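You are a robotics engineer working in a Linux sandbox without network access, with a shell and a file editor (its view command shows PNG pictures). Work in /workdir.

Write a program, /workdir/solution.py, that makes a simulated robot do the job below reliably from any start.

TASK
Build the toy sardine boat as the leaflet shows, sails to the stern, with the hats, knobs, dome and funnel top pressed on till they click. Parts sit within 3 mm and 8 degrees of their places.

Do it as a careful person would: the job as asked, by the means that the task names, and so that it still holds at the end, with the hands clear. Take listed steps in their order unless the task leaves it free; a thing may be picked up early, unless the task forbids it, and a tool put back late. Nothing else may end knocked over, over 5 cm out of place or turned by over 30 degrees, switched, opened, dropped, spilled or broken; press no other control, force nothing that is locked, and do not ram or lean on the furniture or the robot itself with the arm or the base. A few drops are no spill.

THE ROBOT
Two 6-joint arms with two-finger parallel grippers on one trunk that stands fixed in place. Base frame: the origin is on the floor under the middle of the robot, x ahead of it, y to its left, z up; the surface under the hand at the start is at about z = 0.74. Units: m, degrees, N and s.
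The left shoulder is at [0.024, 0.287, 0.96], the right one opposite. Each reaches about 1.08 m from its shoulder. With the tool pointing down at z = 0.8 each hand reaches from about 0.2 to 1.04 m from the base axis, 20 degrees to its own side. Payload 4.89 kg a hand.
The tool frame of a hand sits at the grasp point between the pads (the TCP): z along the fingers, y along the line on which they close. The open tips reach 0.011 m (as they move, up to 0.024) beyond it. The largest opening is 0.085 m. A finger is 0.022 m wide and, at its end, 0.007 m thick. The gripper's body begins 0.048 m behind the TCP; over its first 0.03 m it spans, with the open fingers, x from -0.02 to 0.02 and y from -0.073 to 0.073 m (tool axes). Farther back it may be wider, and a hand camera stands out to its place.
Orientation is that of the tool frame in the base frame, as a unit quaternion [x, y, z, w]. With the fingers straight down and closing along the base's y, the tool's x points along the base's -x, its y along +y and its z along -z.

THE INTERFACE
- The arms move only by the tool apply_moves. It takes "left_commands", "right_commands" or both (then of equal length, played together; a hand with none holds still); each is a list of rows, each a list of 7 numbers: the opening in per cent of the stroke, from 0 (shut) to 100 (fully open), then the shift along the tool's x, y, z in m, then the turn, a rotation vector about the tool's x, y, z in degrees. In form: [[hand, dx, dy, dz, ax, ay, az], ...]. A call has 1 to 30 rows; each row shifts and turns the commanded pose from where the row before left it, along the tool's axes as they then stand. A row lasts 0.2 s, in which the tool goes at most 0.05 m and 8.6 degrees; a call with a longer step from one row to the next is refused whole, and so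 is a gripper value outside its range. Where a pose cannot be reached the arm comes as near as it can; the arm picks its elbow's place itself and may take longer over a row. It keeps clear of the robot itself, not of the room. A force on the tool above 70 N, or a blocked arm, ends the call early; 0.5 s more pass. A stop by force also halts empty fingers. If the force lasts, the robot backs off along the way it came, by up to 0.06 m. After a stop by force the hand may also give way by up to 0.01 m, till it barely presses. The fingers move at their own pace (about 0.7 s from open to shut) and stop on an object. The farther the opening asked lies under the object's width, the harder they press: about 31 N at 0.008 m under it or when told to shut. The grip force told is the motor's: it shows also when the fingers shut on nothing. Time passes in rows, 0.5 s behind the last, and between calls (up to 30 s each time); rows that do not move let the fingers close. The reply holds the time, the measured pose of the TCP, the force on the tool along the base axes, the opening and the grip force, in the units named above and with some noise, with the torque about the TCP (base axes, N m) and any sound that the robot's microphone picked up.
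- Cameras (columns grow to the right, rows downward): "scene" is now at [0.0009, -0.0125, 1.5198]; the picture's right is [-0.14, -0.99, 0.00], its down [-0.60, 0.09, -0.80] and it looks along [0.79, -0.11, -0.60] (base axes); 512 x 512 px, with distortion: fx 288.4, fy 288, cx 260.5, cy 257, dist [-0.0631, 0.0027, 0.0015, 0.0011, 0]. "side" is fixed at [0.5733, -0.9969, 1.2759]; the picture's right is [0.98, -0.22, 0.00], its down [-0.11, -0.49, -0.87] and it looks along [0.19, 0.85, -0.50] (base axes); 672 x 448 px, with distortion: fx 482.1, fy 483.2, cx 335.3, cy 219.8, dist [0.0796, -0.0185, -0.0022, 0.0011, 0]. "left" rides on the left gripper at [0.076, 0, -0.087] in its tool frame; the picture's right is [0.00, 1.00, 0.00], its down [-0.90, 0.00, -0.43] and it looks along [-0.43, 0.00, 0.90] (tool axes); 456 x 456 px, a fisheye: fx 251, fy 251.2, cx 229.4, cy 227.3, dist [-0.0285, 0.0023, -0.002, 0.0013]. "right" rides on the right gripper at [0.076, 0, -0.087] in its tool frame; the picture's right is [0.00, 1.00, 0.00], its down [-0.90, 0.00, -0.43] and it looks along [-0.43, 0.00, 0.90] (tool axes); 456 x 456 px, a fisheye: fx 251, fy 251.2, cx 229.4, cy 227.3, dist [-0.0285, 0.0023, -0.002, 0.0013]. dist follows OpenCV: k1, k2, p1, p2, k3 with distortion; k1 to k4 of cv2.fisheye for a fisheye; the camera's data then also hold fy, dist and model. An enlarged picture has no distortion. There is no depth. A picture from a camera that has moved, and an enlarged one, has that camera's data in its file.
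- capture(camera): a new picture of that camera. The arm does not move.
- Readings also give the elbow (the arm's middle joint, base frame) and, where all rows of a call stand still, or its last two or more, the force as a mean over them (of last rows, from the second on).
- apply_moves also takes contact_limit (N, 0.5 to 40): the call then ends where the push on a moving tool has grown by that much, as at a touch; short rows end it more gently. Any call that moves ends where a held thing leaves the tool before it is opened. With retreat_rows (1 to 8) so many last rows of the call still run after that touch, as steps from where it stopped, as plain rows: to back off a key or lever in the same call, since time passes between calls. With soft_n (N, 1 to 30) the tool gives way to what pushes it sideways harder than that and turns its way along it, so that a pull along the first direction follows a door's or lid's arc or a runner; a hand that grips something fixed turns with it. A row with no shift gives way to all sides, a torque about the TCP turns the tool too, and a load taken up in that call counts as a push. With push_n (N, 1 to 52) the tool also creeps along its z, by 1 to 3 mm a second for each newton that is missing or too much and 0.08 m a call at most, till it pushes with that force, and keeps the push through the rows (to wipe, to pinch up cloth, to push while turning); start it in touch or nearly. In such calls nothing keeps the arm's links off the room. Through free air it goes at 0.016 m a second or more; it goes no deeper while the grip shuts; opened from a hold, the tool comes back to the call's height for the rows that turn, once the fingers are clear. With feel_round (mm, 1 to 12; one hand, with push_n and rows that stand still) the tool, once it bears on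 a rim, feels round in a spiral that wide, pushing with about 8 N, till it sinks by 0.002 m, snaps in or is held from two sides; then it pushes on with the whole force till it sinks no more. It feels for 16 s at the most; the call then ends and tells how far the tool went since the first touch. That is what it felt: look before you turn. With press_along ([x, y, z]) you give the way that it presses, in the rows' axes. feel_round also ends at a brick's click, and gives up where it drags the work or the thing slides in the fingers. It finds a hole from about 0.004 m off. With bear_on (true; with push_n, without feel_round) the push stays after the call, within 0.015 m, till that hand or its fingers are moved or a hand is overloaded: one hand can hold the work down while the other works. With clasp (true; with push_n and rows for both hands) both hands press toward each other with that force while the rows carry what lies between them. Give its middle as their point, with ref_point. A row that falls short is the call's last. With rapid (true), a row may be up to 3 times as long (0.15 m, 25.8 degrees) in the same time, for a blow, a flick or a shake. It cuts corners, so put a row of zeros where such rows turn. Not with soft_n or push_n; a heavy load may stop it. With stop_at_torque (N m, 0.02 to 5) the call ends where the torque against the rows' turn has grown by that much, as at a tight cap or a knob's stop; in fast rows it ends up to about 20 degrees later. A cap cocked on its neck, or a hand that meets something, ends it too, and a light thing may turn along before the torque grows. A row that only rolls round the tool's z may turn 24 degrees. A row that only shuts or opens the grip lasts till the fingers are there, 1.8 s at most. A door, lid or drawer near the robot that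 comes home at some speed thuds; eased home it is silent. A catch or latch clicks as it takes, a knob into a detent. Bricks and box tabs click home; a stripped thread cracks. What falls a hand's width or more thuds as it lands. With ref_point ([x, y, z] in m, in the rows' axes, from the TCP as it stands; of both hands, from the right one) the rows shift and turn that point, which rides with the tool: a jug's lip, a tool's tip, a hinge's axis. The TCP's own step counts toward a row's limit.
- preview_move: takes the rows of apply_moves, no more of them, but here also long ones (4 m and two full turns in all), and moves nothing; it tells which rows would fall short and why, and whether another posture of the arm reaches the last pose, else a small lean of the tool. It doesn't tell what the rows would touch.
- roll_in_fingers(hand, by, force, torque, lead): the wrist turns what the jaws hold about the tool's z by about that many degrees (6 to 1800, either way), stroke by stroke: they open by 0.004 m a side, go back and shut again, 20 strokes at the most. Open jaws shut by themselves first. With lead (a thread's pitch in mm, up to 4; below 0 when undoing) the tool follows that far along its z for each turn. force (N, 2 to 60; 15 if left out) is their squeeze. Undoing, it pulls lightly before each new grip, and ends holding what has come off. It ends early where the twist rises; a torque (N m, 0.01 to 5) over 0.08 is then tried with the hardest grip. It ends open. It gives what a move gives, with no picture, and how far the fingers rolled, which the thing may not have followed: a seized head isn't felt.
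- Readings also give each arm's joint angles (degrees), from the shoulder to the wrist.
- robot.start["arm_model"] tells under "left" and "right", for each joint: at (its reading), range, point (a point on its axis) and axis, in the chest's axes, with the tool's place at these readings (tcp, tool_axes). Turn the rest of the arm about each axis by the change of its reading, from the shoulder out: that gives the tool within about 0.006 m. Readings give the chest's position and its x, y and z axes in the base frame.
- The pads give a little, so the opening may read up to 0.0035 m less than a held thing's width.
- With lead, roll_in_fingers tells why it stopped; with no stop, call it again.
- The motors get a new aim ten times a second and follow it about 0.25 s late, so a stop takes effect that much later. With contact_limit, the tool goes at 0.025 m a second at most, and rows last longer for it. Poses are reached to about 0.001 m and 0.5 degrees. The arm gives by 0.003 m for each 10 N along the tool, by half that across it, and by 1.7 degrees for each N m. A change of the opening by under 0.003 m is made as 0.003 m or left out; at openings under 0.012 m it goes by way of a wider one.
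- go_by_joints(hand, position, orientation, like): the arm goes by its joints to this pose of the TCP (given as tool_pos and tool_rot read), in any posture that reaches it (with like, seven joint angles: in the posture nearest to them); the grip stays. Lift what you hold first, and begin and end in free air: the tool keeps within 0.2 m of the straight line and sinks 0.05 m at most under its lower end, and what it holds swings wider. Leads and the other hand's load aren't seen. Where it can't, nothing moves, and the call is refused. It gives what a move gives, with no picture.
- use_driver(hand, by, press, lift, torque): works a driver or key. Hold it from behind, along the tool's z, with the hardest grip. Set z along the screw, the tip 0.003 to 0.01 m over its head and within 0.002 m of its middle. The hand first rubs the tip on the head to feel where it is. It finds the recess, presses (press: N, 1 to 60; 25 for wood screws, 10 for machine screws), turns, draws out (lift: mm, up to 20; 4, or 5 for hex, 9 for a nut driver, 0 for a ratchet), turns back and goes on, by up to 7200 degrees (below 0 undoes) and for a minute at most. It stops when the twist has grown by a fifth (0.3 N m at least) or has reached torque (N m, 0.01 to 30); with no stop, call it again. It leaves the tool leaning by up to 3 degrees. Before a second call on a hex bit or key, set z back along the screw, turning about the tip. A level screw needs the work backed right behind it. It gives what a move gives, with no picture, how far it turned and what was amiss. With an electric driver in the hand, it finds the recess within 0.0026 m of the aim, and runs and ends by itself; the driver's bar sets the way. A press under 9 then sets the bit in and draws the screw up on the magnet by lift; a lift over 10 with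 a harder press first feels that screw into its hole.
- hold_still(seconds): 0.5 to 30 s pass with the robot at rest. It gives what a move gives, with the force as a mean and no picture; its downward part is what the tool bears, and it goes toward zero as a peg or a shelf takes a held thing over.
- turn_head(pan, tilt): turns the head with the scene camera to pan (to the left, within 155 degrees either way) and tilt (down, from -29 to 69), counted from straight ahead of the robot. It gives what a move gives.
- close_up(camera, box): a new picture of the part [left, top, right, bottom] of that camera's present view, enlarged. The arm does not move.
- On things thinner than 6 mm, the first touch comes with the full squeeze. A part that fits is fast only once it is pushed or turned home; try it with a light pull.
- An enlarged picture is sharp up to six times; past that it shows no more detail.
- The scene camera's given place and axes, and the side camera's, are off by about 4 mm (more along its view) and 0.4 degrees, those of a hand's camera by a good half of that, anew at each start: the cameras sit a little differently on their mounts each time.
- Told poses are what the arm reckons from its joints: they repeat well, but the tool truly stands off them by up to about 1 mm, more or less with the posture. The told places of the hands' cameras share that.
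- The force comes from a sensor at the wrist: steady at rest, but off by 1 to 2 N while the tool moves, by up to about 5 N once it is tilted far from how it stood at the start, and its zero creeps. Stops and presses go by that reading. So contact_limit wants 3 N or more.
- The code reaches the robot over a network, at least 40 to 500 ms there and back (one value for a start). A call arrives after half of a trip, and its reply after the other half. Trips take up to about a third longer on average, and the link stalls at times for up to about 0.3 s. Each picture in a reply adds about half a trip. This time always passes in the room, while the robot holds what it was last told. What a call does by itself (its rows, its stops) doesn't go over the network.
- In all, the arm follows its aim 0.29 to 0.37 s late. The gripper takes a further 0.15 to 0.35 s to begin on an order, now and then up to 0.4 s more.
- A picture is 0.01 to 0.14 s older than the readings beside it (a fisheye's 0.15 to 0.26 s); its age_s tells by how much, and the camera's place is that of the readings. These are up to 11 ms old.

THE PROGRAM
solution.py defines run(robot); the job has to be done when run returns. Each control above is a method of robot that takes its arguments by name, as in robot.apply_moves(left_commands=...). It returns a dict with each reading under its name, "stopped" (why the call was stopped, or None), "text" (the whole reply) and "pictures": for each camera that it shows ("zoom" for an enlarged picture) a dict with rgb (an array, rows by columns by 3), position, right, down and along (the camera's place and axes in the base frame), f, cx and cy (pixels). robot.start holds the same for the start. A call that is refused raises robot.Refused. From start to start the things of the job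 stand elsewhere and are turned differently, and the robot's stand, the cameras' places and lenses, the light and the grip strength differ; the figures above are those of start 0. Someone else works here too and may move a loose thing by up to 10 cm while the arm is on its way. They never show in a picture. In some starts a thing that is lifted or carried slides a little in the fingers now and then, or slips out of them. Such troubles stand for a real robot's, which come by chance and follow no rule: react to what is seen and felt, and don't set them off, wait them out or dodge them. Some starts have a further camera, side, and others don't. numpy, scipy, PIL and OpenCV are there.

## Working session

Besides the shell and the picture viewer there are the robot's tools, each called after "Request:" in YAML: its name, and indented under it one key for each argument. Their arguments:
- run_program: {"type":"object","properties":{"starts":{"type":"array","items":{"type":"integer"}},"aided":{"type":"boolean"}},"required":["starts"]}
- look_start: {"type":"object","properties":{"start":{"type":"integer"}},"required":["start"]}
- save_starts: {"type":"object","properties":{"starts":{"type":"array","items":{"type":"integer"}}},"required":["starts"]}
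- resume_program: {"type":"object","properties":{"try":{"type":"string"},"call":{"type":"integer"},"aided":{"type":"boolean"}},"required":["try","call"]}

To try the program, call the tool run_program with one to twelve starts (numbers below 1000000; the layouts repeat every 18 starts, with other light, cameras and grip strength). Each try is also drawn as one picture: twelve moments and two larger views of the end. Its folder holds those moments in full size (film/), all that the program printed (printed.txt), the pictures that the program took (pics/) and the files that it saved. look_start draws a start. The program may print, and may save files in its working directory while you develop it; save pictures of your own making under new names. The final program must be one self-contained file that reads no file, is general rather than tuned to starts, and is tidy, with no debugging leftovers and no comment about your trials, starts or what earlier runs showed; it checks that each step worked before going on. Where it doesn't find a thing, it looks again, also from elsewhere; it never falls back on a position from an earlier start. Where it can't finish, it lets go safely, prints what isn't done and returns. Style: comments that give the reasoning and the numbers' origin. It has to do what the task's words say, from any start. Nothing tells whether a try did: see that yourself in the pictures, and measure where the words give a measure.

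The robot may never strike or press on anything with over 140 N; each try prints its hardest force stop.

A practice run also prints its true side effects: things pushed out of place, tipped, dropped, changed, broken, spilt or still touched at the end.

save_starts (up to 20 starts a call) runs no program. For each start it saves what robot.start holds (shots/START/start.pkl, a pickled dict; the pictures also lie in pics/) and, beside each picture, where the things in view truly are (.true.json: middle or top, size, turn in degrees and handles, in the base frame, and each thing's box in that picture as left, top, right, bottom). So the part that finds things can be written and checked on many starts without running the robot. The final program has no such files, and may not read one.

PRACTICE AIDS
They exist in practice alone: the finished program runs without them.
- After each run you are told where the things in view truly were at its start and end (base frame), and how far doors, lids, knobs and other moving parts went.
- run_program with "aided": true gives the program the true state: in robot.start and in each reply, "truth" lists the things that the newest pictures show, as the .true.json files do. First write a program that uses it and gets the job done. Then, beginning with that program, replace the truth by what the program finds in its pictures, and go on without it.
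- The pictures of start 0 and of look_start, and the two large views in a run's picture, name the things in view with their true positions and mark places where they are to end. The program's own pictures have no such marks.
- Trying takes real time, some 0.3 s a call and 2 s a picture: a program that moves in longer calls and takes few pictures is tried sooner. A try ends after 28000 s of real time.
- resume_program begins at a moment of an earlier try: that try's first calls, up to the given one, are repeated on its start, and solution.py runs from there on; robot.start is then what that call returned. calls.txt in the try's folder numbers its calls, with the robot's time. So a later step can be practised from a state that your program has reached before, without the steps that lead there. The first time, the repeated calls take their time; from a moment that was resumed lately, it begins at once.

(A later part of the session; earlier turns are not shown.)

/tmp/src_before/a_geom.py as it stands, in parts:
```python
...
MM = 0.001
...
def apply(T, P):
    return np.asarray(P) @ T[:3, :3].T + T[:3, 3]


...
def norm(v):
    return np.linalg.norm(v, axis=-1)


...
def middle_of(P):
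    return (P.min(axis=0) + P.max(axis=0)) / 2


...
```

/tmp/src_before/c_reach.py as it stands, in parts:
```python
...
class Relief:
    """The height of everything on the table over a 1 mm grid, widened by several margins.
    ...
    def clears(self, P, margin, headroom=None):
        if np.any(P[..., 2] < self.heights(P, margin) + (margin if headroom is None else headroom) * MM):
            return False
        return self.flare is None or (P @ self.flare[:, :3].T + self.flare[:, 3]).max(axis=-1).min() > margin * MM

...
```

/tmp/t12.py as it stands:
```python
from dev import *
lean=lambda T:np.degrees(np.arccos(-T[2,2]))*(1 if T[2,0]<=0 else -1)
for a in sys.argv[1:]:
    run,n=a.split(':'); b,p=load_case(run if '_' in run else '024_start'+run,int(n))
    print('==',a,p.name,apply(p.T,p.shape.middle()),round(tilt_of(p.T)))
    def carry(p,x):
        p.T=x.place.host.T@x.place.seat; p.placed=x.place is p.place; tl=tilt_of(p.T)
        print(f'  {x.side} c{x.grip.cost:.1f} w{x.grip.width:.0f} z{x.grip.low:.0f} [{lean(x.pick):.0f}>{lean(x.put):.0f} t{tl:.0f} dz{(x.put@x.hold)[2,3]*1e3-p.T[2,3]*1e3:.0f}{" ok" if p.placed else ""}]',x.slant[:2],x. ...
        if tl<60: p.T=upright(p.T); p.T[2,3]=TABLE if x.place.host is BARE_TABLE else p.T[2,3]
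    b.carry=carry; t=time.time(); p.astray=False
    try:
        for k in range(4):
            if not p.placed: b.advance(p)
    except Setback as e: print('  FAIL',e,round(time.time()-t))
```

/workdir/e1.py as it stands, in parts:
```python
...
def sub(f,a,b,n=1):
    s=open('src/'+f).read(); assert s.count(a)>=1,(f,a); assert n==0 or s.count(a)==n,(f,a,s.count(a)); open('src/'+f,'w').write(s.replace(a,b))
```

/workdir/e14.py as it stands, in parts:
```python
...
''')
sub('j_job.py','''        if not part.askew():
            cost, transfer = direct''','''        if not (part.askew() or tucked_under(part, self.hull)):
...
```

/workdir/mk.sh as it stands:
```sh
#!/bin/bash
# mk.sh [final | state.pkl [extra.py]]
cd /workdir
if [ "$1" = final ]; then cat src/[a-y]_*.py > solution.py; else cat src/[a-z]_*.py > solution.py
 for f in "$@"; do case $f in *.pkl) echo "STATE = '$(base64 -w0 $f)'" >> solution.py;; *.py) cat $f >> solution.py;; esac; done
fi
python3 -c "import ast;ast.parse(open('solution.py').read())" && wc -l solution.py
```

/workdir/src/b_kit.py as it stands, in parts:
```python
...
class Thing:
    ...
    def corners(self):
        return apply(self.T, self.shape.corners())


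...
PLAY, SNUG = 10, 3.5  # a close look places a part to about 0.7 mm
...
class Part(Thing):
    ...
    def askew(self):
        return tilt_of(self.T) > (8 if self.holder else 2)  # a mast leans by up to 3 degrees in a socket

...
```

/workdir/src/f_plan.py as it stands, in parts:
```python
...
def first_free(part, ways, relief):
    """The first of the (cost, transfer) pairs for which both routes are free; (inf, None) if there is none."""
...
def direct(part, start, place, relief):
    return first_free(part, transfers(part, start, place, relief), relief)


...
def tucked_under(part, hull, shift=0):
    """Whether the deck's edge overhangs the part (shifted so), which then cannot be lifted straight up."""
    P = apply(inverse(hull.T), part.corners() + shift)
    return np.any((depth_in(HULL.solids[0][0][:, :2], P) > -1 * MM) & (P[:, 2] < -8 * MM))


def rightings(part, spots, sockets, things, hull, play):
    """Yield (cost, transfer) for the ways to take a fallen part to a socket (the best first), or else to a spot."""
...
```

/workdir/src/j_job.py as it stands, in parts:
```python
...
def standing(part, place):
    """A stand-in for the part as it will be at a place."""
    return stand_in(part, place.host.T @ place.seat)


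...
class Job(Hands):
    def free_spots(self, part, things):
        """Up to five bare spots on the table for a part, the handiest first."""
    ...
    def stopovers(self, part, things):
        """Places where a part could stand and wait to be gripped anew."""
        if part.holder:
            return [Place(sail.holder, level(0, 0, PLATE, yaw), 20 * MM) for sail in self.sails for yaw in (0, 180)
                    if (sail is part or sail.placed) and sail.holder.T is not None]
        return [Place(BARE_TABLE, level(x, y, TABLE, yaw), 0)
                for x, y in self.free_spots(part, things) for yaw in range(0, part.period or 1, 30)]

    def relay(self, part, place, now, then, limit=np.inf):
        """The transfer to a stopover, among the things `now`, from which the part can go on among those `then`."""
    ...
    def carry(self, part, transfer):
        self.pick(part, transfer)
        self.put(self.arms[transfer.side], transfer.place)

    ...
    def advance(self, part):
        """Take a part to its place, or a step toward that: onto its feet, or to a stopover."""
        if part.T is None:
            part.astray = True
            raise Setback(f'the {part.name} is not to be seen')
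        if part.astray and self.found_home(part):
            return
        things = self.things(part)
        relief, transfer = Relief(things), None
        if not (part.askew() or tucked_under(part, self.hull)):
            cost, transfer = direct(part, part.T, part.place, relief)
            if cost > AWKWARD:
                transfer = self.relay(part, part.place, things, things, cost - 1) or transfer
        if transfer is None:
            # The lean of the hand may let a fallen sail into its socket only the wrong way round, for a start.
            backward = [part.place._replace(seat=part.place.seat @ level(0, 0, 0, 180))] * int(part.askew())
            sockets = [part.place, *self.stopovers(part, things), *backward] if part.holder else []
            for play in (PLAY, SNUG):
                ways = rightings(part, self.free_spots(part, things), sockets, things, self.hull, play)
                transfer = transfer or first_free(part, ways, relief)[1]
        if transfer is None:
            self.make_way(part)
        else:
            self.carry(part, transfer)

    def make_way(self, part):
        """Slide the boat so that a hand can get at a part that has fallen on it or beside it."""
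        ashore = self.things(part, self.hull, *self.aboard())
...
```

View /workdir/runs/036_start243/f008.jpg

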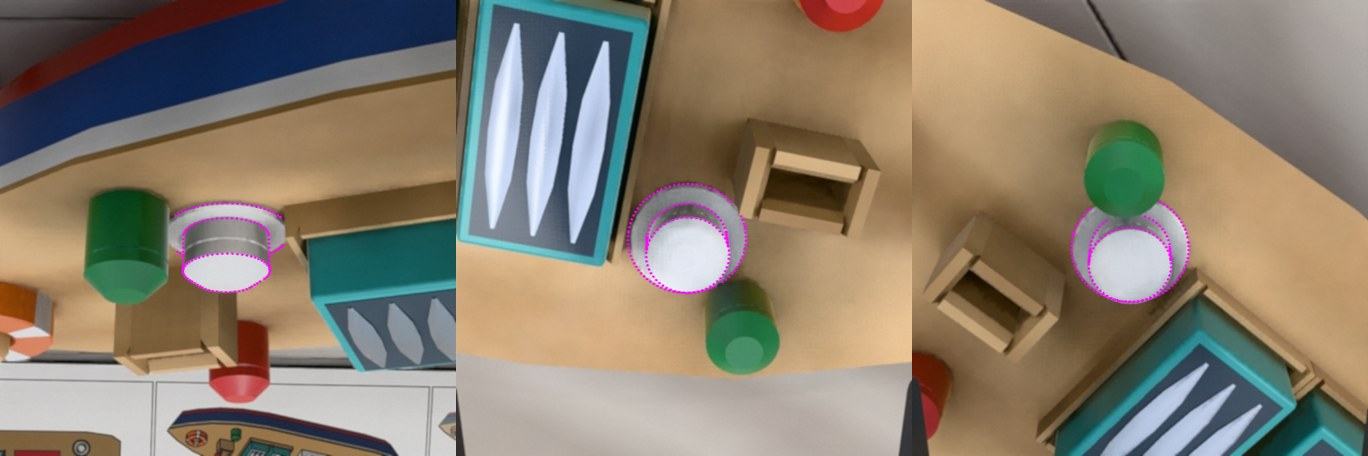

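```bash
cd /workdir && cat t12.py; cat t23.py; cat mc.py; cat src/c_reach.py
```

```text
from mc import *
lean=lambda T:np.degrees(np.arccos(-T[2,2]))*(1 if T[2,0]<=0 else -1)
for a in sys.argv[1:]:
    run,n=a.split(':'); b,p=load_case(run if '_' in run else '024_start'+run,int(n))
    print('==',a,p.name,apply(p.T,p.shape.middle()),round(tilt_of(p.T)))
    def carry(p,x):
        p.T=x.place.host.T@x.place.seat; p.placed=x.place is p.place; tl=tilt_of(p.T)
        print(f'  {x.side} c{x.grip.cost:.1f} w{x.grip.width:.0f} z{x.grip.low:.0f} [{lean(x.pick):.0f}>{lean(x.put):.0f} t{tl:.0f} dz{(x.put@x.hold)[2,3]*1e3-p.T[2,3]*1e3:.0f}{" ok" if p.placed else ""}]',x.slant[:2],x.place.host.name,p.T[:3,3], round(time.time()-t))
        if tl<60: p.T=upright(p.T); p.T[2,3]=TABLE if x.place.host is BARE_TABLE else p.T[2,3]
    out=[]; fake(b,out); b.carry=carry; t=time.time(); p.astray=False
    try:
        for k in range(4):
            if not p.placed: b.advance(p); p.astray=False; out and print('  ',out.pop(),round(time.time()-t))
    except Setback as e: print('  FAIL',e,round(time.time()-t))
from dev import *
import collections
for a in sys.argv[1:]:
    run,n=a.split(':'); b,p=load_case(run if '_' in run else '028_start'+run,int(n))
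    things=b.things(p); near=[t for t in things if norm(t.corners()[:,:2]-apply(p.T,p.shape.middle())[:2]).min()<0.25 or t is b.hull]
    R={t.name:Relief([t]) for t in near}; C=collections.Counter(); n=0; relief=Relief(things)
    for (grip,tool),side in itertools.product(fallen_holds(p,SNUG),MIRROR):
        if joints(side,raised(tool,headroom(p,grip))) is None or joints(side,tool) is None: continue
        n+=1; tips,rest=(apply(tool,P) for P in hand_points(round(gape(grip,0)))); arm=posture(side,joints(side,tool))[1]
        if tips[:,2].min()<TABLE+1*MM or rest[:,2].min()<TABLE+2*MM or arm[:,2].min()<TABLE+8*MM: continue
        C[tuple(f'{k}:{w}' for k,r in R.items() for w,ok in (('t',r.clears(tips,1,1)),('r',r.clears(rest,2)),('a',r.clears(arm,8))) if not ok)]+=1
    print('==',a,p.name,'in hull frame',apply(inverse(b.hull.T)@p.T,p.shape.middle())*1e3,n,sum(C.values()))
    for k,v in sorted(C.items(),key=lambda kv:(len(kv[0]),-kv[1]))[:5]: print('    ',k,v)
"""random fallen parts on or beside the boat"""
from dev import *
import glob
def scene(seed,where):
    rng=np.random.default_rng(seed)
    R=f'runs/035_start{233+seed%12}'; S=sorted(glob.glob(R+'/state*.pkl'),key=lambda f:int(f.split('state')[-1][:-4]))
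    b=load_state(S[0]); k=int(rng.integers(0,19)); p=b.parts[k]
    for q in b.parts[:k]: q.T,q.placed=q.seat(),True
    others=b.things(p); relief=Relief(others); flared=Relief(others,flared=b.hull)
    ups=p.ways_up()[:2] if p.shape is not HAT else [np.eye(3),turn('x',180)]
    if p.holder: ups=[turn('x',90),turn('x',-90)]
    if p.period==180: ups=[np.eye(3)]*3+p.ways_up()[1:]
    for _ in range(3000):
        tip=ups[rng.integers(len(ups))]; P=p.shape.corners()@tip.T
        xy=rng.uniform((-.26,-.12),(.26,.12)); z=DECK if where=='deck' else TABLE
        T=level(*apply(b.hull.T,np.r_[xy,0])[:2],z,rng.uniform(0,360))@pose(-footing(P),tip)
        Q=np.vstack([apply(T,p.shape.edges[:,:3]),apply(T,[p.shape.middle()])]); d=depth_in(HULL.solids[0][0][:,:2],xy)
        if where=='deck' and d>0.003 and relief.clears(Q,1,-0.5): break
        if where=='table' and d>-0.05 and flared.clears(Q+0.6*MM*UP,1,0) and depth_in(b.top,Q).min()>0: break
    else: return None
    p.T=T; return b,p,xy
def fake(b,out):
    def tow(w):
        c=towed(b.hull,w.handle,w.shift)[-1]; b.set_hull(c@b.hull.T); out.append(f'tow[{w.handle.name} {w.side[0]} {w.shift[0]*1e3:.0f},{w.shift[1]*1e3:.0f} {yaw_of(c):.0f}]')
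    b.tow=tow; b.overview=b.fetch_early=lambda:None
if __name__=='__main__':
  for seed in (range(*map(int,sys.argv[2].split("-"))) if "-" in sys.argv[2] else map(int,sys.argv[2:])):
    s=scene(seed,sys.argv[1])
    if not s: continue
    b,p,xy=s; t=time.time(); out=[]
    b.carry=lambda p,x: out.append(f'{x.side} play{gape(x.grip,0)-x.grip.width:.0f}')
    fake(b,out)
    try:
        b.advance(p)
        if out[-1].startswith('tow'): p.astray=False; b.advance(p)
    except Setback as e: out.append('FAIL '+str(e)[:20])
    print(sys.argv[1],seed,p.name,np.round(xy*1e3),f'x={apply(p.T,p.shape.middle())[0]:.2f} tilt {tilt_of(p.T):.0f}',*out,f'{time.time()-t:.0f}s',flush=True)


# ---------------------------------------------------------------------------
# Reach and room
# ---------------------------------------------------------------------------

# Link lengths and the left arm's base, from robot.start["arm_model"]; the right arm is its mirror image.
UPPER_ARM, FOREARM, SIDE_STEP, WRIST, HAND = 0.425, 0.392, 0.134, 0.100, 0.242
ARM_BASE = np.array([0.06, 0.42, 0.96])
MIRROR = {'left': np.array([1.0, 1.0, 1.0]), 'right': np.array([1.0, -1.0, 1.0])}
# The joints' ranges, narrowed: a stretched elbow or a flat wrist is singular, and the arm stalls there.
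JOINT_LOW, JOINT_HIGH = np.array([-120, -60, 18, -55, 20, -168]), np.array([120, 100, 155, 260, 160, 168])
STROKE = 85.0  # mm
MOUNT = pose((0.0758, 0, -0.0869), turn('y', -25.48) @ turn('z', 90))  # the hand camera's told place on the tool
# The lower half of a ball of radius 1, as points some 23 degrees apart.
BOWL = np.array([turn('z', 360 * k / count) @ turn('y', dip) @ (1, 0, 0)
                 for dip, count in ((0, 16), (25, 14), (48, 11), (70, 6), (90, 1)) for k in range(count)])


def aim(p, heading, pitch=0.0):
    """The tool at p, leaning by `pitch` from straight down toward `heading`, its jaws closing level."""
    return pose(p, turn('z', heading) @ turn('y', -pitch) @ np.diag([-1.0, 1.0, -1.0]))


def joints(side, T, leeway=0):
    """The six joint angles for a tool pose (elbow up, wrist down), or None if it is out of reach."""
    x, z = T[:3, 0] * MIRROR[side], T[:3, 2] * MIRROR[side]
    wrist = T[:3, 3] * MIRROR[side] - HAND * z - ARM_BASE
    swing = np.arctan2(wrist[1], wrist[0]) + np.arcsin(SIDE_STEP / max(np.hypot(*wrist[:2]), SIDE_STEP))
    out, across = np.array([np.cos(swing), np.sin(swing), 0]), np.array([-np.sin(swing), np.cos(swing), 0])
    link = unit(np.cross(z, across))
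    far, high = (wrist - WRIST * link) @ out, wrist[2] - WRIST * link[2]
    cosine = (far ** 2 + high ** 2 - UPPER_ARM ** 2 - FOREARM ** 2) / (2 * UPPER_ARM * FOREARM)
    elbow = np.arccos(np.clip(cosine, -1, 1))
    shoulder = np.arctan2(far, high) - np.arctan2(FOREARM * np.sin(elbow), UPPER_ARM + FOREARM * np.cos(elbow))
    q = np.degrees([-swing, shoulder, elbow, shoulder + elbow + np.arctan2(link[2], link @ out),
                    np.pi / 2 + np.arcsin(z @ across), np.arctan2(np.cross(link, x) @ z, -link @ x)])
    return q if np.all((q > JOINT_LOW - leeway) & (q < JOINT_HIGH + leeway)) else None


def posture(side, q):
    """The tool pose for these joint angles, and points on the underside of the forearm and the wrist."""
    swing, shoulder, elbow, tip, lean, roll = np.radians(q) * (-1, 1, 1, 1, 1, 1)
    out, across = np.array([np.cos(swing), np.sin(swing), 0]), np.array([-np.sin(swing), np.cos(swing), 0])
    joint = ARM_BASE + UPPER_ARM * (np.sin(shoulder) * out + np.cos(shoulder) * UP)
    end = joint + FOREARM * (np.sin(shoulder + elbow) * out + np.cos(shoulder + elbow) * UP)
    link = np.cos(tip - shoulder - elbow) * out + np.sin(tip - shoulder - elbow) * UP
    inner = end - SIDE_STEP * across
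    wrist = inner + WRIST * link
    z = np.sin(lean) * np.cross(across, link) - np.cos(lean) * across
    x = np.sin(roll) * np.cross(z, link) - np.cos(roll) * link
    x, z = x * MIRROR[side], z * MIRROR[side]
    # Measured by touch: the forearm is 60 mm in radius, the wrist's links 40 mm, and they overshoot their joints.
    links = [(np.linspace(joint, end + 0.013 * (end - joint), 24)[6:], 60), (np.linspace(end, inner, 8), 40),
             (np.linspace(inner - 0.015 * link, wrist + 0.01 * link, 8), 40)]
    T = pose(wrist * MIRROR[side] + HAND * z, np.column_stack([x, np.cross(z, x), z]))
    return T, np.vstack([axis[:, None] * MIRROR[side] + radius * MM * BOWL for axis, radius in links]).reshape(-1, 3)


def tip_reach(opening):
    """How far the fingertips reach beyond the TCP (mm): they swing on 57.5 mm links, and reach 11 mm when open."""
    return np.sqrt(57.5 ** 2 - (opening / 2 - 5.6) ** 2) - 33


def skin(corners, spacing):
    """Points over the faces of a six-sided solid, given its corners as a 2 x 2 x 2 array in mm."""
    P = np.array(corners, float).reshape(2, 2, 2, 3)
    for axis in range(3):
        a, b = np.take(P, 0, axis), np.take(P, 1, axis)
        P = np.linspace(a, b, int(norm(b - a).max() / spacing) + 2, axis=axis)
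    inner = np.zeros(P.shape[:3], bool)
    inner[1:-1, 1:-1, 1:-1] = True
    return P[~inner] * MM


def finger_solids(opening):
    """The corners of the pads, their backs and the links of both fingers (mm, tool frame)."""
    tip, y = tip_reach(opening), opening / 2
    # Each: half its width along x, and its (y, z) outline, as the other hand's camera shows them.
    pieces = [(11, [(y, tip), (y + 6.6, tip), (y, tip - 37.5), (y + 6.6, tip - 37.5)]),
              (8, [(y + 6.6, tip - 5.5), (y + 13.5, tip - 5.5), (y + 6.6, tip - 42), (y + 13.5, tip - 42)]),
              (14, [(y + 1, tip - 38), (y + 17, tip - 38), (y + 1, tip - 50), (y + 32, tip - 44)]),
              (19.5, [(y + 1, tip - 50), (y + 14, tip - 44), (6, -84), (20, -84)]),
              (14, [(y + 18, tip - 50), (y + 33, tip - 44), (40, -96), (68, -68 - 0.27 * opening)])]
    return [[(i * half, side * y, z) for i in (-1, 1) for y, z in outline]
            for half, outline in pieces for side in (-1, 1)]


PALM = [(x, y * (1 if z > -60 else 2), z) for x in (-15, 15) for y in (-22, 22) for z in (-48, -82)]


@functools.cache
def hand_points(opening):
    """The hand's surface as two point sets: the fingertips and the rest."""
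    solids = finger_solids(opening)
    blocks = [((-19, 19), (-44, 44), (-100, -82)), ((-54, -30), (-16, 16), (-120, -82)),
              ((66, 100), (-14, 14), (-115, -82)), ((38, 66), (-6, 6), (-125, -103))]
    angle = np.linspace(0, 2 * np.pi, 36, endpoint=False)
    barrel = [(r * np.cos(a), r * np.sin(a), z) for a in angle
              for r, span in ((39, range(-100, -184, -7)), (43, range(-184, -300, -7))) for z in span]
    rest = [skin(corners, 6) for corners in solids[4:] + [PALM] + [list(itertools.product(*b)) for b in blocks]]
    return np.vstack([skin(corners, 3) for corners in solids[:4]]), np.vstack(rest + [np.array(barrel) * MM])


def terraces(P):
    """Cut the convex solid with these corners into level slices 3 mm thick; each takes in what overhangs it."""
    for low in np.arange(P[:, 2].min(), P[:, 2].max(), 3 * MM):
        above, below = P[P[:, 2] >= low, None], P[P[:, 2] < low]
        cuts = above + (below - above) * (above[..., 2:] - low) / (above[..., 2:] - below[:, 2:])
        yield np.minimum(np.vstack([above[:, 0], cuts.reshape(-1, 3)]), (np.inf, np.inf, low + 3 * MM))


class Relief:
    """The height of everything on the table over a 1 mm grid, widened by several margins.

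    What clears it at one pose also clears it all the way straight up from there;
    but if the hull is given as `flared`, the space under its overhanging sides counts as free too.
    """

    CORNER, CELLS = np.array([0.3, -1.0]), (1100, 2000)
    MARGINS = (1, 2, 4, 8, 16)  # mm

    def __init__(self, things, flared=None):
        self.flare = flared.shape.solids[0][1] @ inverse(flared.T) if flared else None
        solids = [P for thing in things for corners, _, _ in thing.shape.solids[thing is flared:]
                  for P in (terraces(apply(thing.T, corners)) if tilt_of(thing.T) > 8 else [apply(thing.T, corners)])]
        self.outlines = [(cv2.convexHull(np.round((P[:, 1::-1] - self.CORNER[::-1]) / MM * 16).astype(np.int32)),
                          P[:, 2].max()) for P in sorted(solids, key=lambda P: P[:, 2].max())]
        self.maps = {}

    def heights(self, P, margin=1):
        if margin not in self.maps:
            self.maps[margin] = heights = np.full(self.CELLS, TABLE, np.float32)
            for outline, top in self.outlines:
                cv2.fillConvexPoly(heights, outline, top, shift=4)
                cv2.polylines(heights, [outline], True, top, 2 * margin - 1, shift=4)
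        cell = np.clip(np.round((P[..., :2] - self.CORNER) / MM).astype(int), 0, np.array(self.CELLS) - 1)
        return self.maps[margin][cell[..., 0], cell[..., 1]]

    def clears(self, P, margin, headroom=None):
        if np.any(P[..., 2] < self.heights(P, margin) + (margin if headroom is None else headroom) * MM):
            return False
        return self.flare is None or (P @ self.flare[:, :3].T + self.flare[:, 3]).max(axis=-1).min() > margin * MM

    def room(self, side, T, opening, leeway=0):
        """The widest margin (mm) that the arm keeps at this pose; 0 if it touches or cannot reach.

        The fingertips, whose place is known best, need half of it sideways and 1 mm below.
        """
        q = joints(side, T, leeway)
        if q is None:
            return 0
        arm, (tips, rest) = posture(side, q)[1], (apply(T, P) for P in hand_points(round(opening)))
        kept = 0
        for narrow, margin in zip(self.MARGINS, self.MARGINS[1:]):
            if not (self.clears(arm, max(margin, 8)) and self.clears(tips, narrow, 1) and self.clears(rest, margin)):
                break
            kept = margin
        return kept


def grip_pose(heading, pitch, width, low, offset=0.0, behind=None):
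    """The tool's pose in a part's frame, with the pads' lowest corner `low` mm above the part's underside.

    That corner lies `behind` the part's axis; unless given, the nearer to it the more the tool leans, so
    that the axis enters the pads within about 2 mm above the corner. `offset` moves the pads along the heading.
    """
    side = 1 if pitch >= 0 else -1
    T = aim((0, 0, 0), heading, pitch)
    behind = 11 * (1 - abs(pitch) / 45) if behind is None else behind
    corner = turn('z', heading) @ (offset - side * behind, 0, low)
    return shifted(T, (corner - T[:3, :3] @ (side * 11, 0, tip_reach(width))) * MM)
```

```bash
cd /workdir && cp -r src src_old28 && cat src/b_kit.py | sed -n 1,200p; sed -n 1,60p dev.py
```

```text
# ---------------------------------------------------------------------------
# The kit. Measures are in mm, taken from close-ups of the parts. A part's
# frame lies in the middle of its underside; the hull's lies on the deck, with
# x to the bow and y to port.
# ---------------------------------------------------------------------------

TABLE = 0.74
DECK = TABLE + 42 * MM
PLATE = 12 * MM  # thickness of the holders in which the sails stand


def hull_shape():
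    shape = Shape(2.0)
    port = [(-200, 46), (-185, 56), (-140, 62), (50, 62), (100, 56), (140, 43), (175, 23), (200, 3)]
    outline = np.array([(x, -y, 0) for x, y in port] + [(x, y, 0) for x, y in port[::-1]], float)
    # The deck's near edge is wood on wood beside painted stripes, so it counts only as an outline.
    for a, b in zip(outline, np.roll(outline, -1, axis=0)):
        shape.line(a, b, UP, unit(np.cross(unit(b - a), UP) - 0.3 * UP), crease=False)
    shape.solid(np.vstack([outline, outline * (0.9, 0.75, 1) - 42 * UP]))
    for x in (-178, 100):
        shape.box(24.4, 14.4, 0, 20, (x, 0))
    for side in (-1, 1):
        shape.lathe([(14.7, 0), (14.7, 7.5)], (-134, 33 * side))
        shape.lathe([(2.85, 0), (2.85, 11), (2.2, 12)], (96, 38 * side))
    for x, top in ((-79, 88), (-41, 65)):
        shape.lathe([(3.9, 0), (3.9, top - 1.2), (3, top)], (x, 0))
    for x in (11.5, 48.5):
        shape.rectangle(34.2, 54.2, 7, (x, 0))  # where the tray's walls begin to slope into a cell
    return shape.box(74.2, 57.2, 0, 7, (30, 0)).lathe([(5.85, 0), (5.85, 12.8), (4.9, 14)], (150, 0))


def block_shape():
    # Its edges are rounded: they show only as outlines, like those of a 0.8 mm bevel.
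    corners = [signs * (np.array([15, 25, 9.55]) - 0.8 * (1 - face)) + 9.55 * UP
               for face in np.eye(3) for signs in itertools.product((-1, 1), repeat=3)]
    return Shape(1.5).convex(corners, creases=False).rectangle(25, 45, 19.2)


def slab_shape(length, width, height):
    shape = Shape(1.5).box(length, width, 0, height)
    return shape.circle(4.35, height, (-19, 0)).circle(4.35, height, (19, 0))


def figure_shape():
    shape = Shape().lathe([(11, 0), (11, 21.7), (6, 29)])
    shape.lathe([(6, 29), (8.8, 33), (9.2, 38), (8, 42)], painted=False)
    return shape.lathe([(3, 42), (3, 48), (2.3, 49)], painted=False)


def sail_shape(mast, boom, peak):
    shape = Shape(2.0).box(16, 6, 0, 24, painted=False).lathe([(6, 24), (5, mast)])
    shape.lathe([(3, mast), (3, mast + 6), (2.2, mast + 7)], painted=False)
    shape.box(boom - 5, 3, 47, 52, (-(boom + 5) / 2, 0), painted=False)
    cloth = ((-4.5, 52), (-boom, 52), (-peak, mast - 25), (-4.5, mast - 8))
    return shape.convex([(x, y, z) for x, z in cloth for y in (-1, 1)], painted=False)


def leaflet_shape():
    # An A3 board that leans back by 30 degrees; cut into strips, so that its height is known along the slope.
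    shape, slope = Shape(6.0), np.array([0.5, 0, 0.866])
    ring = [(0, y, 0) + s * slope for y, s in ((-210, 0), (210, 0), (210, 300), (-210, 300))]
    for a, b in zip(ring, ring[1:] + ring[:1]):
        shape.line(a, b)
    for low in range(0, 300, 30):
        shape.solid([(x, y, 0) + s * slope for x in (0, 8) for y in (-210, 210) for s in (low, low + 30)])
    return shape


HULL, LEAFLET = hull_shape(), leaflet_shape()
SOCKET = Shape(2.0).box(24.4, 14.4, 0, 20)
HOLDER = Shape(2.0).box(80, 60, 0, 12).box(24.4, 14.4, 12, 32)
CABIN, WHEELHOUSE, ROOF = slab_shape(72, 54, 24), slab_shape(64, 48, 22), slab_shape(76, 56, 8)
FUNNEL = Shape().lathe([(11.2, 0), (11.95, 0.75), (11.95, 25.45), (11.2, 26.2)]).circle(5.35, 26.2).bore(5.35)
FUNNEL_TOP = Shape().lathe([(12.5, 0), (12.5, 10.2), (7, 11.3)]).bore(4.3)
DOME = Shape().lathe([(10, 0), (10, 11), (9.5, 15), (7.1, 19), (0.8, 22)]).bore(4.3)
BLOCK = block_shape()
BUOY = Shape().lathe([(17, 0), (17, 8)]).circle(8.1, 8).bore(8.1)
LAMP = Shape().lathe([(8, 0), (8, 14.7), (4, 18.8)]).bore(3.6)
FIGURE = figure_shape()
HAT = Shape().lathe([(12.6, 0), (13, 0.4), (13, 0.9), (12.6, 1.3)]).lathe([(8.8, 1.3), (8.8, 9), (6, 11.1)]).bore(3.4)
KNOB = Shape().lathe([(7.5, 0), (7.5, 7.7), (7.1, 9.9), (3.4, 13.8)]).bore(3.4)
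MIZZEN, MAIN = sail_shape(130, 55, 33), sail_shape(180, 105, 63)


class Thing:
    """A thing on the table, with its pose T once it has been found."""

    def __init__(self, name, shape, paint, period=0):
        self.name, self.shape, self.paint = name, shape, paint
        self.period = period  # the turn after which it looks the same; 0 if it is round
        self.T = None
        self.astray = False  # after a setback it may lie anywhere, any way up

    def corners(self):
        return apply(self.T, self.shape.corners())


BARE_TABLE = Thing('table', Shape(), None)
BARE_TABLE.T = np.eye(4)

# A way to hold a part: the tool's heading in the part's frame, the width between the pads, the height of their
# lowest corner, their offset along the heading, by how much the part is tilted when let go and, if it has
# fallen, how far it stands up between the fingers; and by how much the jaws are wider as they come to it.
PLAY, SNUG = 10, 3.5  # a close look places a part to about 0.7 mm
Grip = collections.namedtuple('Grip', 'cost heading width low offset tilt rise play', defaults=(0, 0, 0, PLAY))
# Where a part can go: at `seat` in the frame of its host, sliding down by `depth` to get there.
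Place = collections.namedtuple('Place', 'host seat depth')


class Part(Thing):
    def __init__(self, name, shape, paint, host, seat, depth, grips, period=0, clicks=False):
        super().__init__(name, shape, paint, period)
        self.place = Place(host, pose(np.array(seat) * MM), depth * MM)
        self.grips, self.clicks = grips, clicks
        self.holder = Thing(name + "'s holder", HOLDER, 'wood', 180) if shape in (MIZZEN, MAIN) else None
        self.reversible = shape in (CABIN, WHEELHOUSE, ROOF, FUNNEL, BUOY)  # the same upside down
        self.placed = False
        self.misses = []  # where a close look did not find it

    def seat(self):
        return self.place.host.T @ self.place.seat

    def askew(self):
        return tilt_of(self.T) > (8 if self.holder else 2)  # a mast leans by up to 3 degrees in a socket

    def ways_up(self):
        """The tilts at which it may come to rest on a flat top."""
        if self.period:
            return [np.eye(3), turn('x', 90), turn('y', 90)] + [turn('x', 180)] * (not self.reversible)
        return [turn('y', tilt) for tilt in ((0, 90) if self.reversible else (0, 90, 120, 150, 180))]

    def trust(self, score, T):
        return score * 0.6 ** sum(norm(T[:3, 3] - miss) < 0.025 for miss in self.misses)


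def across(length, width, *heights):
    """The grips on a box: either way round, in its middle or at its near end."""
    return [Grip(k + abs(offset) / 10, heading, span, z, offset) for k, z in enumerate(heights)
            for heading, span, other in ((0, width, length), (90, length, width)) for offset in (0, 11 - other / 2)]


def mast_sockets(hull):
    """The hull's two mast sockets, as handles for the boat."""
    sockets = [Part('mast socket', SOCKET, 'wood', hull, (x, 0, 0), 0, across(24.4, 14.4, 9), 180) for x in (-178, 100)]
    for socket in sockets:
        socket.T = socket.seat()
    return sockets


def kit(hull):
    """The parts in the order of the leaflet's steps 2 to 12."""
    def around(width, *heights):
        return [Grip(k, 0, width, z) for k, z in enumerate(heights)]

    def by_masthead(mast):
        # The cloth starts 8 mm under the masthead; the pads can go lower only if they lie along it.
        return [Grip(0, 180, 10, mast - 25)] + [Grip(1, h, 10, mast - 6.5) for h in range(0, 360, 15)]

    def block(name, x):
        # The fingers have room only at a block's ends, so the hand can hardly lean to reach farther.
        # But a block still fits its shallow cell when tilted by 11 degrees, which gains 45 mm of reach.
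        tilted = [Grip(abs(tilt) / 3, 0, 50, 10, 0, tilt) for tilt in (-11, -6, 6, 11)]
        return Part(name, BLOCK, 'teal', hull, (x, 0, 0), 7, across(30, 50, 9.5) + tilted, 180)

    def figure(name, paint, y):
        return Part(name, FIGURE, paint, hull, (-134, y, 0), 7, around(22, 10, 14))

    skipper, deckhand = figure('skipper', 'blue', -33), figure('deckhand', 'yellow', 33)
    mizzen = Part('mizzen sail', MIZZEN, 'wood', hull, (-178, 0, 0), 20, by_masthead(130), 360)
    main = Part('main sail', MAIN, 'wood', hull, (100, 0, 0), 20, by_masthead(180), 360)
    return [
        Part('cabin', CABIN, 'white', hull, (-60, 0, 0), 88, across(72, 54, 8), 180),
        Part('wheelhouse', WHEELHOUSE, 'sky', hull, (-60, 0, 24), 64, across(64, 48, 6), 180),
        Part('roof', ROOF, 'red', hull, (-60, 0, 46), 42, across(76, 56, 1.5), 180),
        Part('funnel', FUNNEL, 'yellow', hull, (-79, 0, 54), 34, around(24, 10, 17)),
        Part('radar dome', DOME, 'white', hull, (-41, 0, 54), 11, around(20, 3, 6), clicks=True),
        Part('funnel top', FUNNEL_TOP, 'black', hull, (-79, 0, 80), 8, around(25, 2), clicks=True),
        block('aft sardine block', 11.5),
        block('fore sardine block', 48.5),
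        Part('lifebuoy', BUOY, 'orange', hull, (150, 0, 0), 14, around(34, 1.5)),
        Part('green lamp', LAMP, 'green', hull, (96, -38, 0), 12, around(16, 4, 8)),
        Part('red lamp', LAMP, 'red', hull, (96, 38, 0), 12, around(16, 4, 8)),
        skipper,
        deckhand,
        Part('white hat', HAT, 'white', skipper, (0, 0, 42), 7, around(17.6, 2.5), clicks=True),
        Part('red hat', HAT, 'red', deckhand, (0, 0, 42), 7, around(17.6, 2.5), clicks=True),
        mizzen,
        main,
        Part('blue knob', KNOB, 'blue', mizzen, (0, 0, 130), 7, around(15, 1.5), clicks=True),
        Part('gold knob', KNOB, 'gold', main, (0, 0, 180), 7, around(15, 1.5), clicks=True),
    ]
import glob as _g
for _f in sorted(_g.glob('/workdir/src/[a-y]_*.py')): exec(compile(open(_f).read(),_f,'exec'))
from PIL import Image
import pickle, json, time, sys
np.set_printoptions(precision=2,suppress=True,linewidth=170)
def sheet(ims,cols,out='/workdir/v/a.png'):
    h=max(i.shape[0] for i in ims); w=max(i.shape[1] for i in ims)
    W=np.zeros((h*((len(ims)+cols-1)//cols),w*cols,3),np.uint8)
    for k,i in enumerate(ims): W[k//cols*h:k//cols*h+i.shape[0],k%cols*w:k%cols*w+i.shape[1]]=i
    Image.fromarray(W).save(out)
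NAMES={'boat cabin':'cabin','boat wheelhouse':'wheelhouse','wheelhouse roof':'roof','boat funnel':'funnel','red boat lamp':'red lamp','green boat lamp':'green lamp','boat lifebuoy':'lifebuoy','toy skipper':'skipper','toy deckhand':'deckhand'}
def truth(s):
    th={}
    for f in _g.glob(f'/workdir/shots/{s%18}/pics/*.true.json'):
        for t in json.load(open(f))['things']: th[(t['name'],tuple(t['centre']))]=t
    hull=Thing('hull',HULL,'wood',360); parts=kit(hull); by={p.name:p for p in parts}; blocks=['aft sardine block','fore sardine block']
    for t in th.values():
        n=NAMES.get(t['name'],t['name']); T=level(*t['centre'][:2],TABLE,t['yaw'])
        if n=='boat hull': hull.T=shifted(T,(0,0,.042)); continue
        if n=='sardine block': n=blocks.pop(0)
        p=by[n]
        if p.holder: p.holder.T=T@pose((0.0243 if 'miz' in n else .0502,0,0)); T=shifted(p.holder.T,(0,0,PLATE))
        p.T=T
    return hull,parts
def overlay(pic,items,k=1):
    im=cv2.resize(pic.rgb,None,fx=k,fy=k,interpolation=cv2.INTER_CUBIC)
    for j,(thing,T) in enumerate(items):
        P,uv,n=edges_seen(pic,thing,T)
        for p in uv: cv2.circle(im,tuple(np.round(((p+0.5)*k-0.5)*16).astype(int)),12,((255,0,255),(0,255,255),(0,255,0))[j%3],-1,cv2.LINE_AA,4)
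    return im
D6=np.array([1e3,1e3,1e3,57.296,57.296,57.296])
def load_state(path):
    S=pickle.load(open(path,'rb')); b=Job.__new__(Job); b.arms={}; b.hull,b.leaflet=Thing('hull',HULL,'wood',360),Thing('leaflet',LEAFLET,None); b.parts=kit(b.hull); b.sails=[p for p in b.parts if p.holder]
    for t in [b.hull,b.leaflet,*b.parts,*(s.holder for s in b.sails)]: t.T=S['T'].get(t.name) if 'T' in S else S.get(t.name)
    for p in b.parts: p.placed=p.name in S.get('placed',())
    b.top=S["top"]; b.head_correction=S.get("head"); b.by={p.name:p for p in b.parts}; return b
def load_fit(run,n):
    D=pickle.load(open(_g.glob(f'/workdir/runs/{run}*')[0]+f'/f{n:03d}.pkl','rb')); pics=[]
    for d in D['pics']:
        p=Picture.__new__(Picture); p.rgb=cv2.imdecode(d['rgb'],1); p.size=np.array(p.rgb.shape[1::-1]); p.f,p.centre,p.T,p.told=d['f'],d['centre'],d['T'],d['told']; p.lens=p.k=p.lab=None; p.directions={}; p.screens=[]; p.named=d['screens']; pics.append(p)
    return pics,D
def world():
    hull=Thing('hull',HULL,'wood',360); parts=kit(hull)
    by={t.name:t for t in [hull,Thing('leaflet',LEAFLET,None),*parts,*(p.holder for p in parts if p.holder)]}
    return by
def load_full(run,n,opening=85):
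    pics,D=load_fit(run,n); by=world()
    for p in pics:
        p.screens=[(fingers(opening) if nm=='fingers' else by[nm],T) for nm,T in p.named if nm=='fingers' or nm in by]
        for t,T in p.screens: t.T=T
    part=by[D['name']]; part.T=D['prior']
    return pics,part,by,D
import re
def cases(run):
    """(name, state call, fit number, tilt, support) for each examine of a run"""
    out=[]
    for l in open(_g.glob(f'/workdir/runs/{run}*')[0]+'/log.txt'):
        if m:=re.match(r'== (.*) call (\d+)',l): name,call=m[1],int(m[2])
        if 'examine' in l: out.append((name,call,int(l.split()[-1][1:]),int(re.search(r'tilt (\d+)',l)[1]),sorted(map(float,re.search(r's= \[([^]]*)\]',l)[1].split()))[-2]))
    return out
```

```bash
cd /workdir && python3 - <<'E'
from e1 import sub
sub('j_job.py', '''        things = self.things(part)
        relief, transfer = Relief(things), None
        if not (part.askew() or tucked_under(part, self.hull)):
            cost, transfer = direct(part, part.T, part.place, relief)
''','''        things, transfer = self.things(part), None
        if not (part.askew() or tucked_under(part, self.hull)):
            cost, transfer = direct(part, part.T, part.place, Relief(things))
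''')
sub('j_job.py', '''            sockets = [part.place, *self.stopovers(part, things), *backward] if part.holder else []
            for play in (PLAY, SNUG):
                ways = rightings(part, self.free_spots(part, things), sockets, things, self.hull, play)
                transfer = transfer or first_free(part, ways, relief)[1]
        if transfer is None:
            self.make_way(part)
        else:
            self.carry(part, transfer)

    def make_way(self, part):
''','''            transfer = self.righting(part, things, [part.place, *self.stopovers(part, things), *backward])
        if transfer:
            self.carry(part, transfer)
        elif not self.dig_out(part):
            self.move_boat(part)

    def righting(self, part, things, sockets):
        """The transfer that stands a fallen part on the table, or a sail in one of the sockets; or None."""
        spots, sockets = self.free_spots(part, things), sockets if part.holder else []
        ways = (rightings(part, spots, sockets, things, self.hull, play) for play in (PLAY, SNUG))
        return next(filter(None, (first_free(part, way, Relief(things))[1] for way in ways)), None)

    def movable(self, part):
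        """Whether a part can be lifted from where it is: it has not clicked on, and nothing is over it."""
        P = apply(part.T, part.shape.edges[:, :3])
        others = Relief([thing for thing in self.things(part) if thing in self.parts])
        return not (part.astray or part.placed and part.clicks) and others.clears(P[P[:, 2] > P[:, 2].max() - MM], 1, 0)

    def dig_out(self, part):
        """Set aside a neighbour that hems a fallen part in, then fetch the part out; tell whether that can be done."""
        middle = middle_of(part.corners())
        near = [other for other in self.parts
                if other in self.things(part) and self.movable(other) and not (other.holder and part.holder)]
        for other in sorted(near, key=lambda other: norm((other.corners() - middle)[:, :2]).min())[:3]:
            aside = self.relay(other, other.place, self.things(other), self.things(other, part))
            things = aside and [standing(other, aside.place) if t is other else t for t in self.things(part)]
            transfer = aside and self.righting(part, things, self.stopovers(part, things))
            if transfer:
                other.placed = False
                self.carry(other, aside)
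                self.carry(part, transfer)
                return True
        return False

    def move_boat(self, part):
''')
E
sed -i 's/for k in range(4):/for k in range(6):/; s/if not p.placed: b.advance(p); p.astray=False;/if not p.placed: q=p if p.T[2,3]>0.75 or k==0 or out0 else b.loose()[0]; b.advance(q); q.astray=False; out0=bool(out);/; s/out=\[\]; fake/out=[]; out0=False; fake/; s/print(f.  {x.side} c/print(p.name,f'"'"'  {x.side} c/' t12.py; cat t12.py; python3 t12.py 035_start243:68 036_start243:8 2>&1 | tail -20; sed -n '/^def load_case/,/^def /p' dev.py
```

```text
from mc import *
lean=lambda T:np.degrees(np.arccos(-T[2,2]))*(1 if T[2,0]<=0 else -1)
for a in sys.argv[1:]:
    run,n=a.split(':'); b,p=load_case(run if '_' in run else '024_start'+run,int(n))
    print('==',a,p.name,apply(p.T,p.shape.middle()),round(tilt_of(p.T)))
    def carry(p,x):
        p.T=x.place.host.T@x.place.seat; p.placed=x.place is p.place; tl=tilt_of(p.T)
        print(p.name,f'  {x.side} c{x.grip.cost:.1f} w{x.grip.width:.0f} z{x.grip.low:.0f} [{lean(x.pick):.0f}>{lean(x.put):.0f} t{tl:.0f} dz{(x.put@x.hold)[2,3]*1e3-p.T[2,3]*1e3:.0f}{" ok" if p.placed else ""}]',x.slant[:2],x.place.host.name,p.T[:3,3], round(time.time()-t))
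        if tl<60: p.T=upright(p.T); p.T[2,3]=TABLE if x.place.host is BARE_TABLE else p.T[2,3]
    out=[]; out0=False; fake(b,out); b.carry=carry; t=time.time(); p.astray=False
    try:
        for k in range(6):
            if not p.placed: q=p if p.T[2,3]>0.75 or k==0 or out0 else b.loose()[0]; b.advance(q); q.astray=False; out0=bool(out); out and print('  ',out.pop(),round(time.time()-t))
    except Setback as e: print('  FAIL',e,round(time.time()-t))
== 035_start243:68 white hat [ 0.91 -0.01  0.79] 0
green lamp   right c0.0 w16 z4 [25>25 t0 dz0] [0. 0.] table [ 0.68 -0.02  0.74] 41
white hat   right c2.6 w18 z6 [8>8 t0 dz1] [-0.08 -0.11] table [0.68 0.06 0.74] 41
green lamp   right c0.0 w16 z4 [15>15 t0 dz0 ok] [0. 0.] hull [ 0.91 -0.03  0.78] 42
white hat   left c0.0 w18 z2 [0>0 t0 dz0 ok] [0. 0.] skipper [0.84 0.19 0.82] 43
== 036_start243:8 white hat [0.88 0.06 0.79] 0
green lamp   left c0.0 w16 z4 [0>0 t0 dz0] [0. 0.] table [0.68 0.02 0.74] 51
white hat   left c2.8 w18 z5 [-8>-8 t0 dz0] [0. 0.] table [0.68 0.1  0.74] 51
green lamp   left c0.0 w16 z4 [0>0 t0 dz0 ok] [0. 0.] hull [0.87 0.04 0.78] 51
white hat   left c0.0 w18 z2 [0>0 t0 dz0 ok] [0. 0.] skipper [0.8  0.26 0.82] 52
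def load_case(run,n):
    name,call=next(c[:2] for c in cases(run) if c[2]==n)
    b=load_state(_g.glob(f'/workdir/runs/{run}*')[0]+f'/state{call}.pkl'); p=b.by[name]; p.T=load_fit(run,n)[1]['T']
    drops=np.array([TABLE]+[f.z for f in b.floors()])-p.corners()[:,2].min()
    if np.abs(drops).min()<2.5*MM: p.T=raised(p.T,drops[np.abs(drops).argmin()])
    return b,p

def raw_pic(f):
```

```bash
cd /workdir && ./mk.sh x5.py xs.py && sed -i "s/b.carry=lambda p,x: out.append(f'{x.side} play/b.carry=lambda p,x: out.append(f'{p.name}:{x.side} play/" mc.py && (nohup python3 mc.py deck 0-120 > o1.txt 2>&1 &)
```

```text
2603 solution.py
```

Request:
resume_program:
  try: "035_start243"
  call: 283

```text
start 243: the program ran to its end; ended at 1300 s after 260 calls; force stops 0; side effects: none; picture: runs/037_start243/film.png
truly, at the start (base frame, m): boat hull middle [0.914, 0.073, 0.805], turned -73.0 degrees; boat cabin middle [0.709, 0.373, 0.752], turned 94.0 degrees; boat wheelhouse middle [0.738, 0.117, 0.751], turned -158.0 degrees; wheelhouse roof middle [0.807, 0.391, 0.744], turned -79.0 degrees; boat funnel middle [0.693, 0.508, 0.753], turned -91.0 degrees; red boat lamp middle [0.678, 0.185, 0.749], turned -66.0 degrees; green boat lamp middle [0.712, -0.242, 0.749], turned -77.0 degrees; boat lifebuoy middle [0.71, -0.152, 0.744], turned -38.0 degrees; sardine block middle [0.755, -0.321, 0.749], turned 58.0 degrees; sardine block middle [0.851, -0.191, 0.749], turned 43.0 degrees; toy skipper middle [0.746, -0.05, 0.764], turned 163.0 degrees; toy deckhand middle [0.67, -0.352, 0.764], turned 22.0 degrees; main sail middle [1.042, -0.204, 0.844], turned -142.0 degrees; mizzen sail middle [0.957, 0.365, 0.82], turned -154.0 degrees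; funnel top middle [0.637, 0.311, 0.746], turned -124.0 degrees; radar dome middle [0.718, 0.007, 0.751], turned 136.0 degrees
truly, at the end (base frame, m): boat hull middle [0.914, 0.073, 0.805], turned -73.0 degrees; boat cabin middle [0.897, 0.131, 0.794], turned 107.0 degrees; boat wheelhouse middle [0.897, 0.131, 0.817], turned 107.0 degrees; wheelhouse roof middle [0.897, 0.131, 0.832], turned -73.0 degrees; boat funnel middle [0.891, 0.149, 0.849], turned -132.0 degrees; red boat lamp middle [0.979, -0.008, 0.791], turned -77.0 degrees; green boat lamp middle [0.906, -0.03, 0.791], turned -108.0 degrees; boat lifebuoy middle [0.958, -0.071, 0.786], turned 8.0 degrees; sardine block middle [0.918, 0.062, 0.791], turned 107.0 degrees; sardine block middle [0.929, 0.027, 0.791], turned 107.0 degrees; toy skipper middle [0.844, 0.192, 0.806], turned 136.0 degrees; toy deckhand middle [0.907, 0.211, 0.806], turned 24.0 degrees; main sail middle [0.93, 0.026, 0.874], turned -73.0 degrees; mizzen sail middle [0.856, 0.267, 0.85], turned -74.0 degrees; funnel top middle [0.891, 0.149, 0.868], turned -143.0 degrees; radar dome middle [0.902, 0.112, 0.847], turned 151.0 degrees
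The boat is built.
```

```bash
cd /workdir && grep -E '^(==|SETBACK| pick| put|GIVEUP|ERROR|inspect| tow|   examine|     STOP)' runs/037_start243/log.txt | cut -c1-170; echo; wc -l o1.txt; grep -E 'FAIL|tow|:.*:.*:' o1.txt; awk '{n=0; for(i=1;i<=NF;i++) if($i ~ /^play/) n++; if(n>1) print}' o1.txt; pgrep -f mc.py
```

```text
== white hat call 10 t=22
   examine white hat guess [918.  -10.4 787.5] is [914.7 -10.3 787.6] axis [  0.  -0. 100.] tilt 0 s= [84. 85. 84.] f003
 pick green lamp right [ 0. 16.  4.  0.  0.] tw 0 pitch 25 at [907.5 -29.4 782. ] call 17
 put on table call 24
 pick white hat right [ 0.  17.6  6.   0.   0. ] tw 0 pitch -7 at [914.7 -10.3 782. ] call 30
SETBACK the fingers met something beside the white hat call 35
== green lamp call 44 t=199
 pick green lamp right [ 0. 16.  4.  0.  0.] tw 0 pitch 25 at [683.1 -19.7 740. ] call 44
 put on hull call 50
== white hat call 58 t=253
   examine white hat guess [917.9 -10.3 787.5] is [914.6 -10.2 787.4] axis [  0.  -0. 100.] tilt 0 s= [83. 84. 78.] f013
SETBACK no grip takes the white hat on from where it is call 65
== white hat call 74 t=418
   examine white hat guess [917.9 -10.3 787.5] is [914.6 -10.2 787.8] axis [  0.  -0. 100.] tilt 0 s= [81. 81. 82.] f016
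 pick green lamp right [ 0. 16.  4.  0.  0.] tw 0 pitch 25 at [907.3 -29.4 782. ] call 81
 put on table call 88
 pick white hat right [ 0.  17.6  6.   0.   0. ] tw 0 pitch 7 at [914.6 -10.2 782. ] call 94
 put on table call 100
== green lamp call 106 t=579
 pick green lamp right [ 0. 16.  4.  0.  0.] tw 0 pitch 15 at [680. -20. 740.] call 106
 put on hull call 112
== white hat call 120 t=619
 pick white hat left [ 0.  17.6  2.5  0.   0. ] tw 0 pitch -0 at [680.  60. 740.] call 120
 put on skipper call 127
== red hat call 137 t=671
 pick red hat left [ 0.  17.6  2.5  0.   0. ] tw 0 pitch -45 at [ 832.1 -298.8  740. ] call 137
 put on deckhand call 144
== mizzen sail call 153 t=728
 pick mizzen sail left [180.  10. 105.   0.   0.] tw 0 pitch 15 at [936.  354.2 752.1] call 153
 put on hull call 161
== main sail call 170 t=776
 pick main sail right [120.   10.  173.5   0.    0. ] tw 0 pitch 34 at [1003.5 -235.9  752. ] call 170
 put on hull call 179
== blue knob call 188 t=840
 pick blue knob left [ 0.  15.   1.5  0.   0. ] tw 0 pitch 0 at [875.1 467.2 740. ] call 188
 put on mizzen sail call 195
== gold knob call 216 t=942
 pick gold knob right [ 0.  15.   1.5  0.   0. ] tw 0 pitch 25 at [ 764.  -133.7  740. ] call 216
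 put on main sail call 223
inspect

95 o1.txt
deck 8 white hat [-40. -59.] x=0.97 tilt 0 tow[roof l -39,22 0] white hat:left play10 90s
deck 25 green lamp [-46. -41.] x=0.89 tilt 0 tow[roof r -13,-22 0] green lamp:right play10 146s
deck 33 main sail [-170.   53.] x=0.97 tilt 90 tow[funnel l -22,12 6] aft sardine block:left play10 main sail:left play10 34s
deck 45 blue knob [-48.  41.] x=0.95 tilt 90 FAIL no grip takes the bl 28s
deck 46 green lamp [ 1. 43.] x=0.90 tilt 90 tow[cabin l -60,104 0] green lamp:left play10 61s
deck 52 gold knob [-85.  40.] x=0.93 tilt 0 FAIL no grip takes the go 77s
deck 54 funnel top [-84.  58.] x=0.97 tilt 0 tow[cabin l -22,12 0] funnel top:left play10 81s
deck 71 gold knob [-97.  39.] x=0.98 tilt 0 FAIL no grip takes the go 60s
deck 72 gold knob [-163.  -17.] x=0.85 tilt 0 FAIL no grip takes the go 104s
deck 83 red hat [-92.  49.] x=0.93 tilt 180 tow[roof l -60,104 0] red hat:left play10 103s
deck 86 gold knob [-169.   28.] x=0.93 tilt 90 FAIL no grip takes the go 25s
deck 93 gold knob [-182.   47.] x=0.93 tilt 90 tow[funnel l -22,-13 6] gold knob:left play10 36s
deck 7 blue knob [-160.   46.] x=0.94 tilt 90 mizzen sail:left play10 blue knob:left play10 13s
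deck 33 main sail [-170.   53.] x=0.97 tilt 90 tow[funnel l -22,12 6] aft sardine block:left play10 main sail:left play10 34s
deck 66 blue knob [-167.   20.] x=0.96 tilt 0 mizzen sail:left play10 blue knob:left play10 33s
deck 80 blue knob [ 57. -50.] x=0.99 tilt 90 main sail:left play10 blue knob:left play10 12s
13273
```

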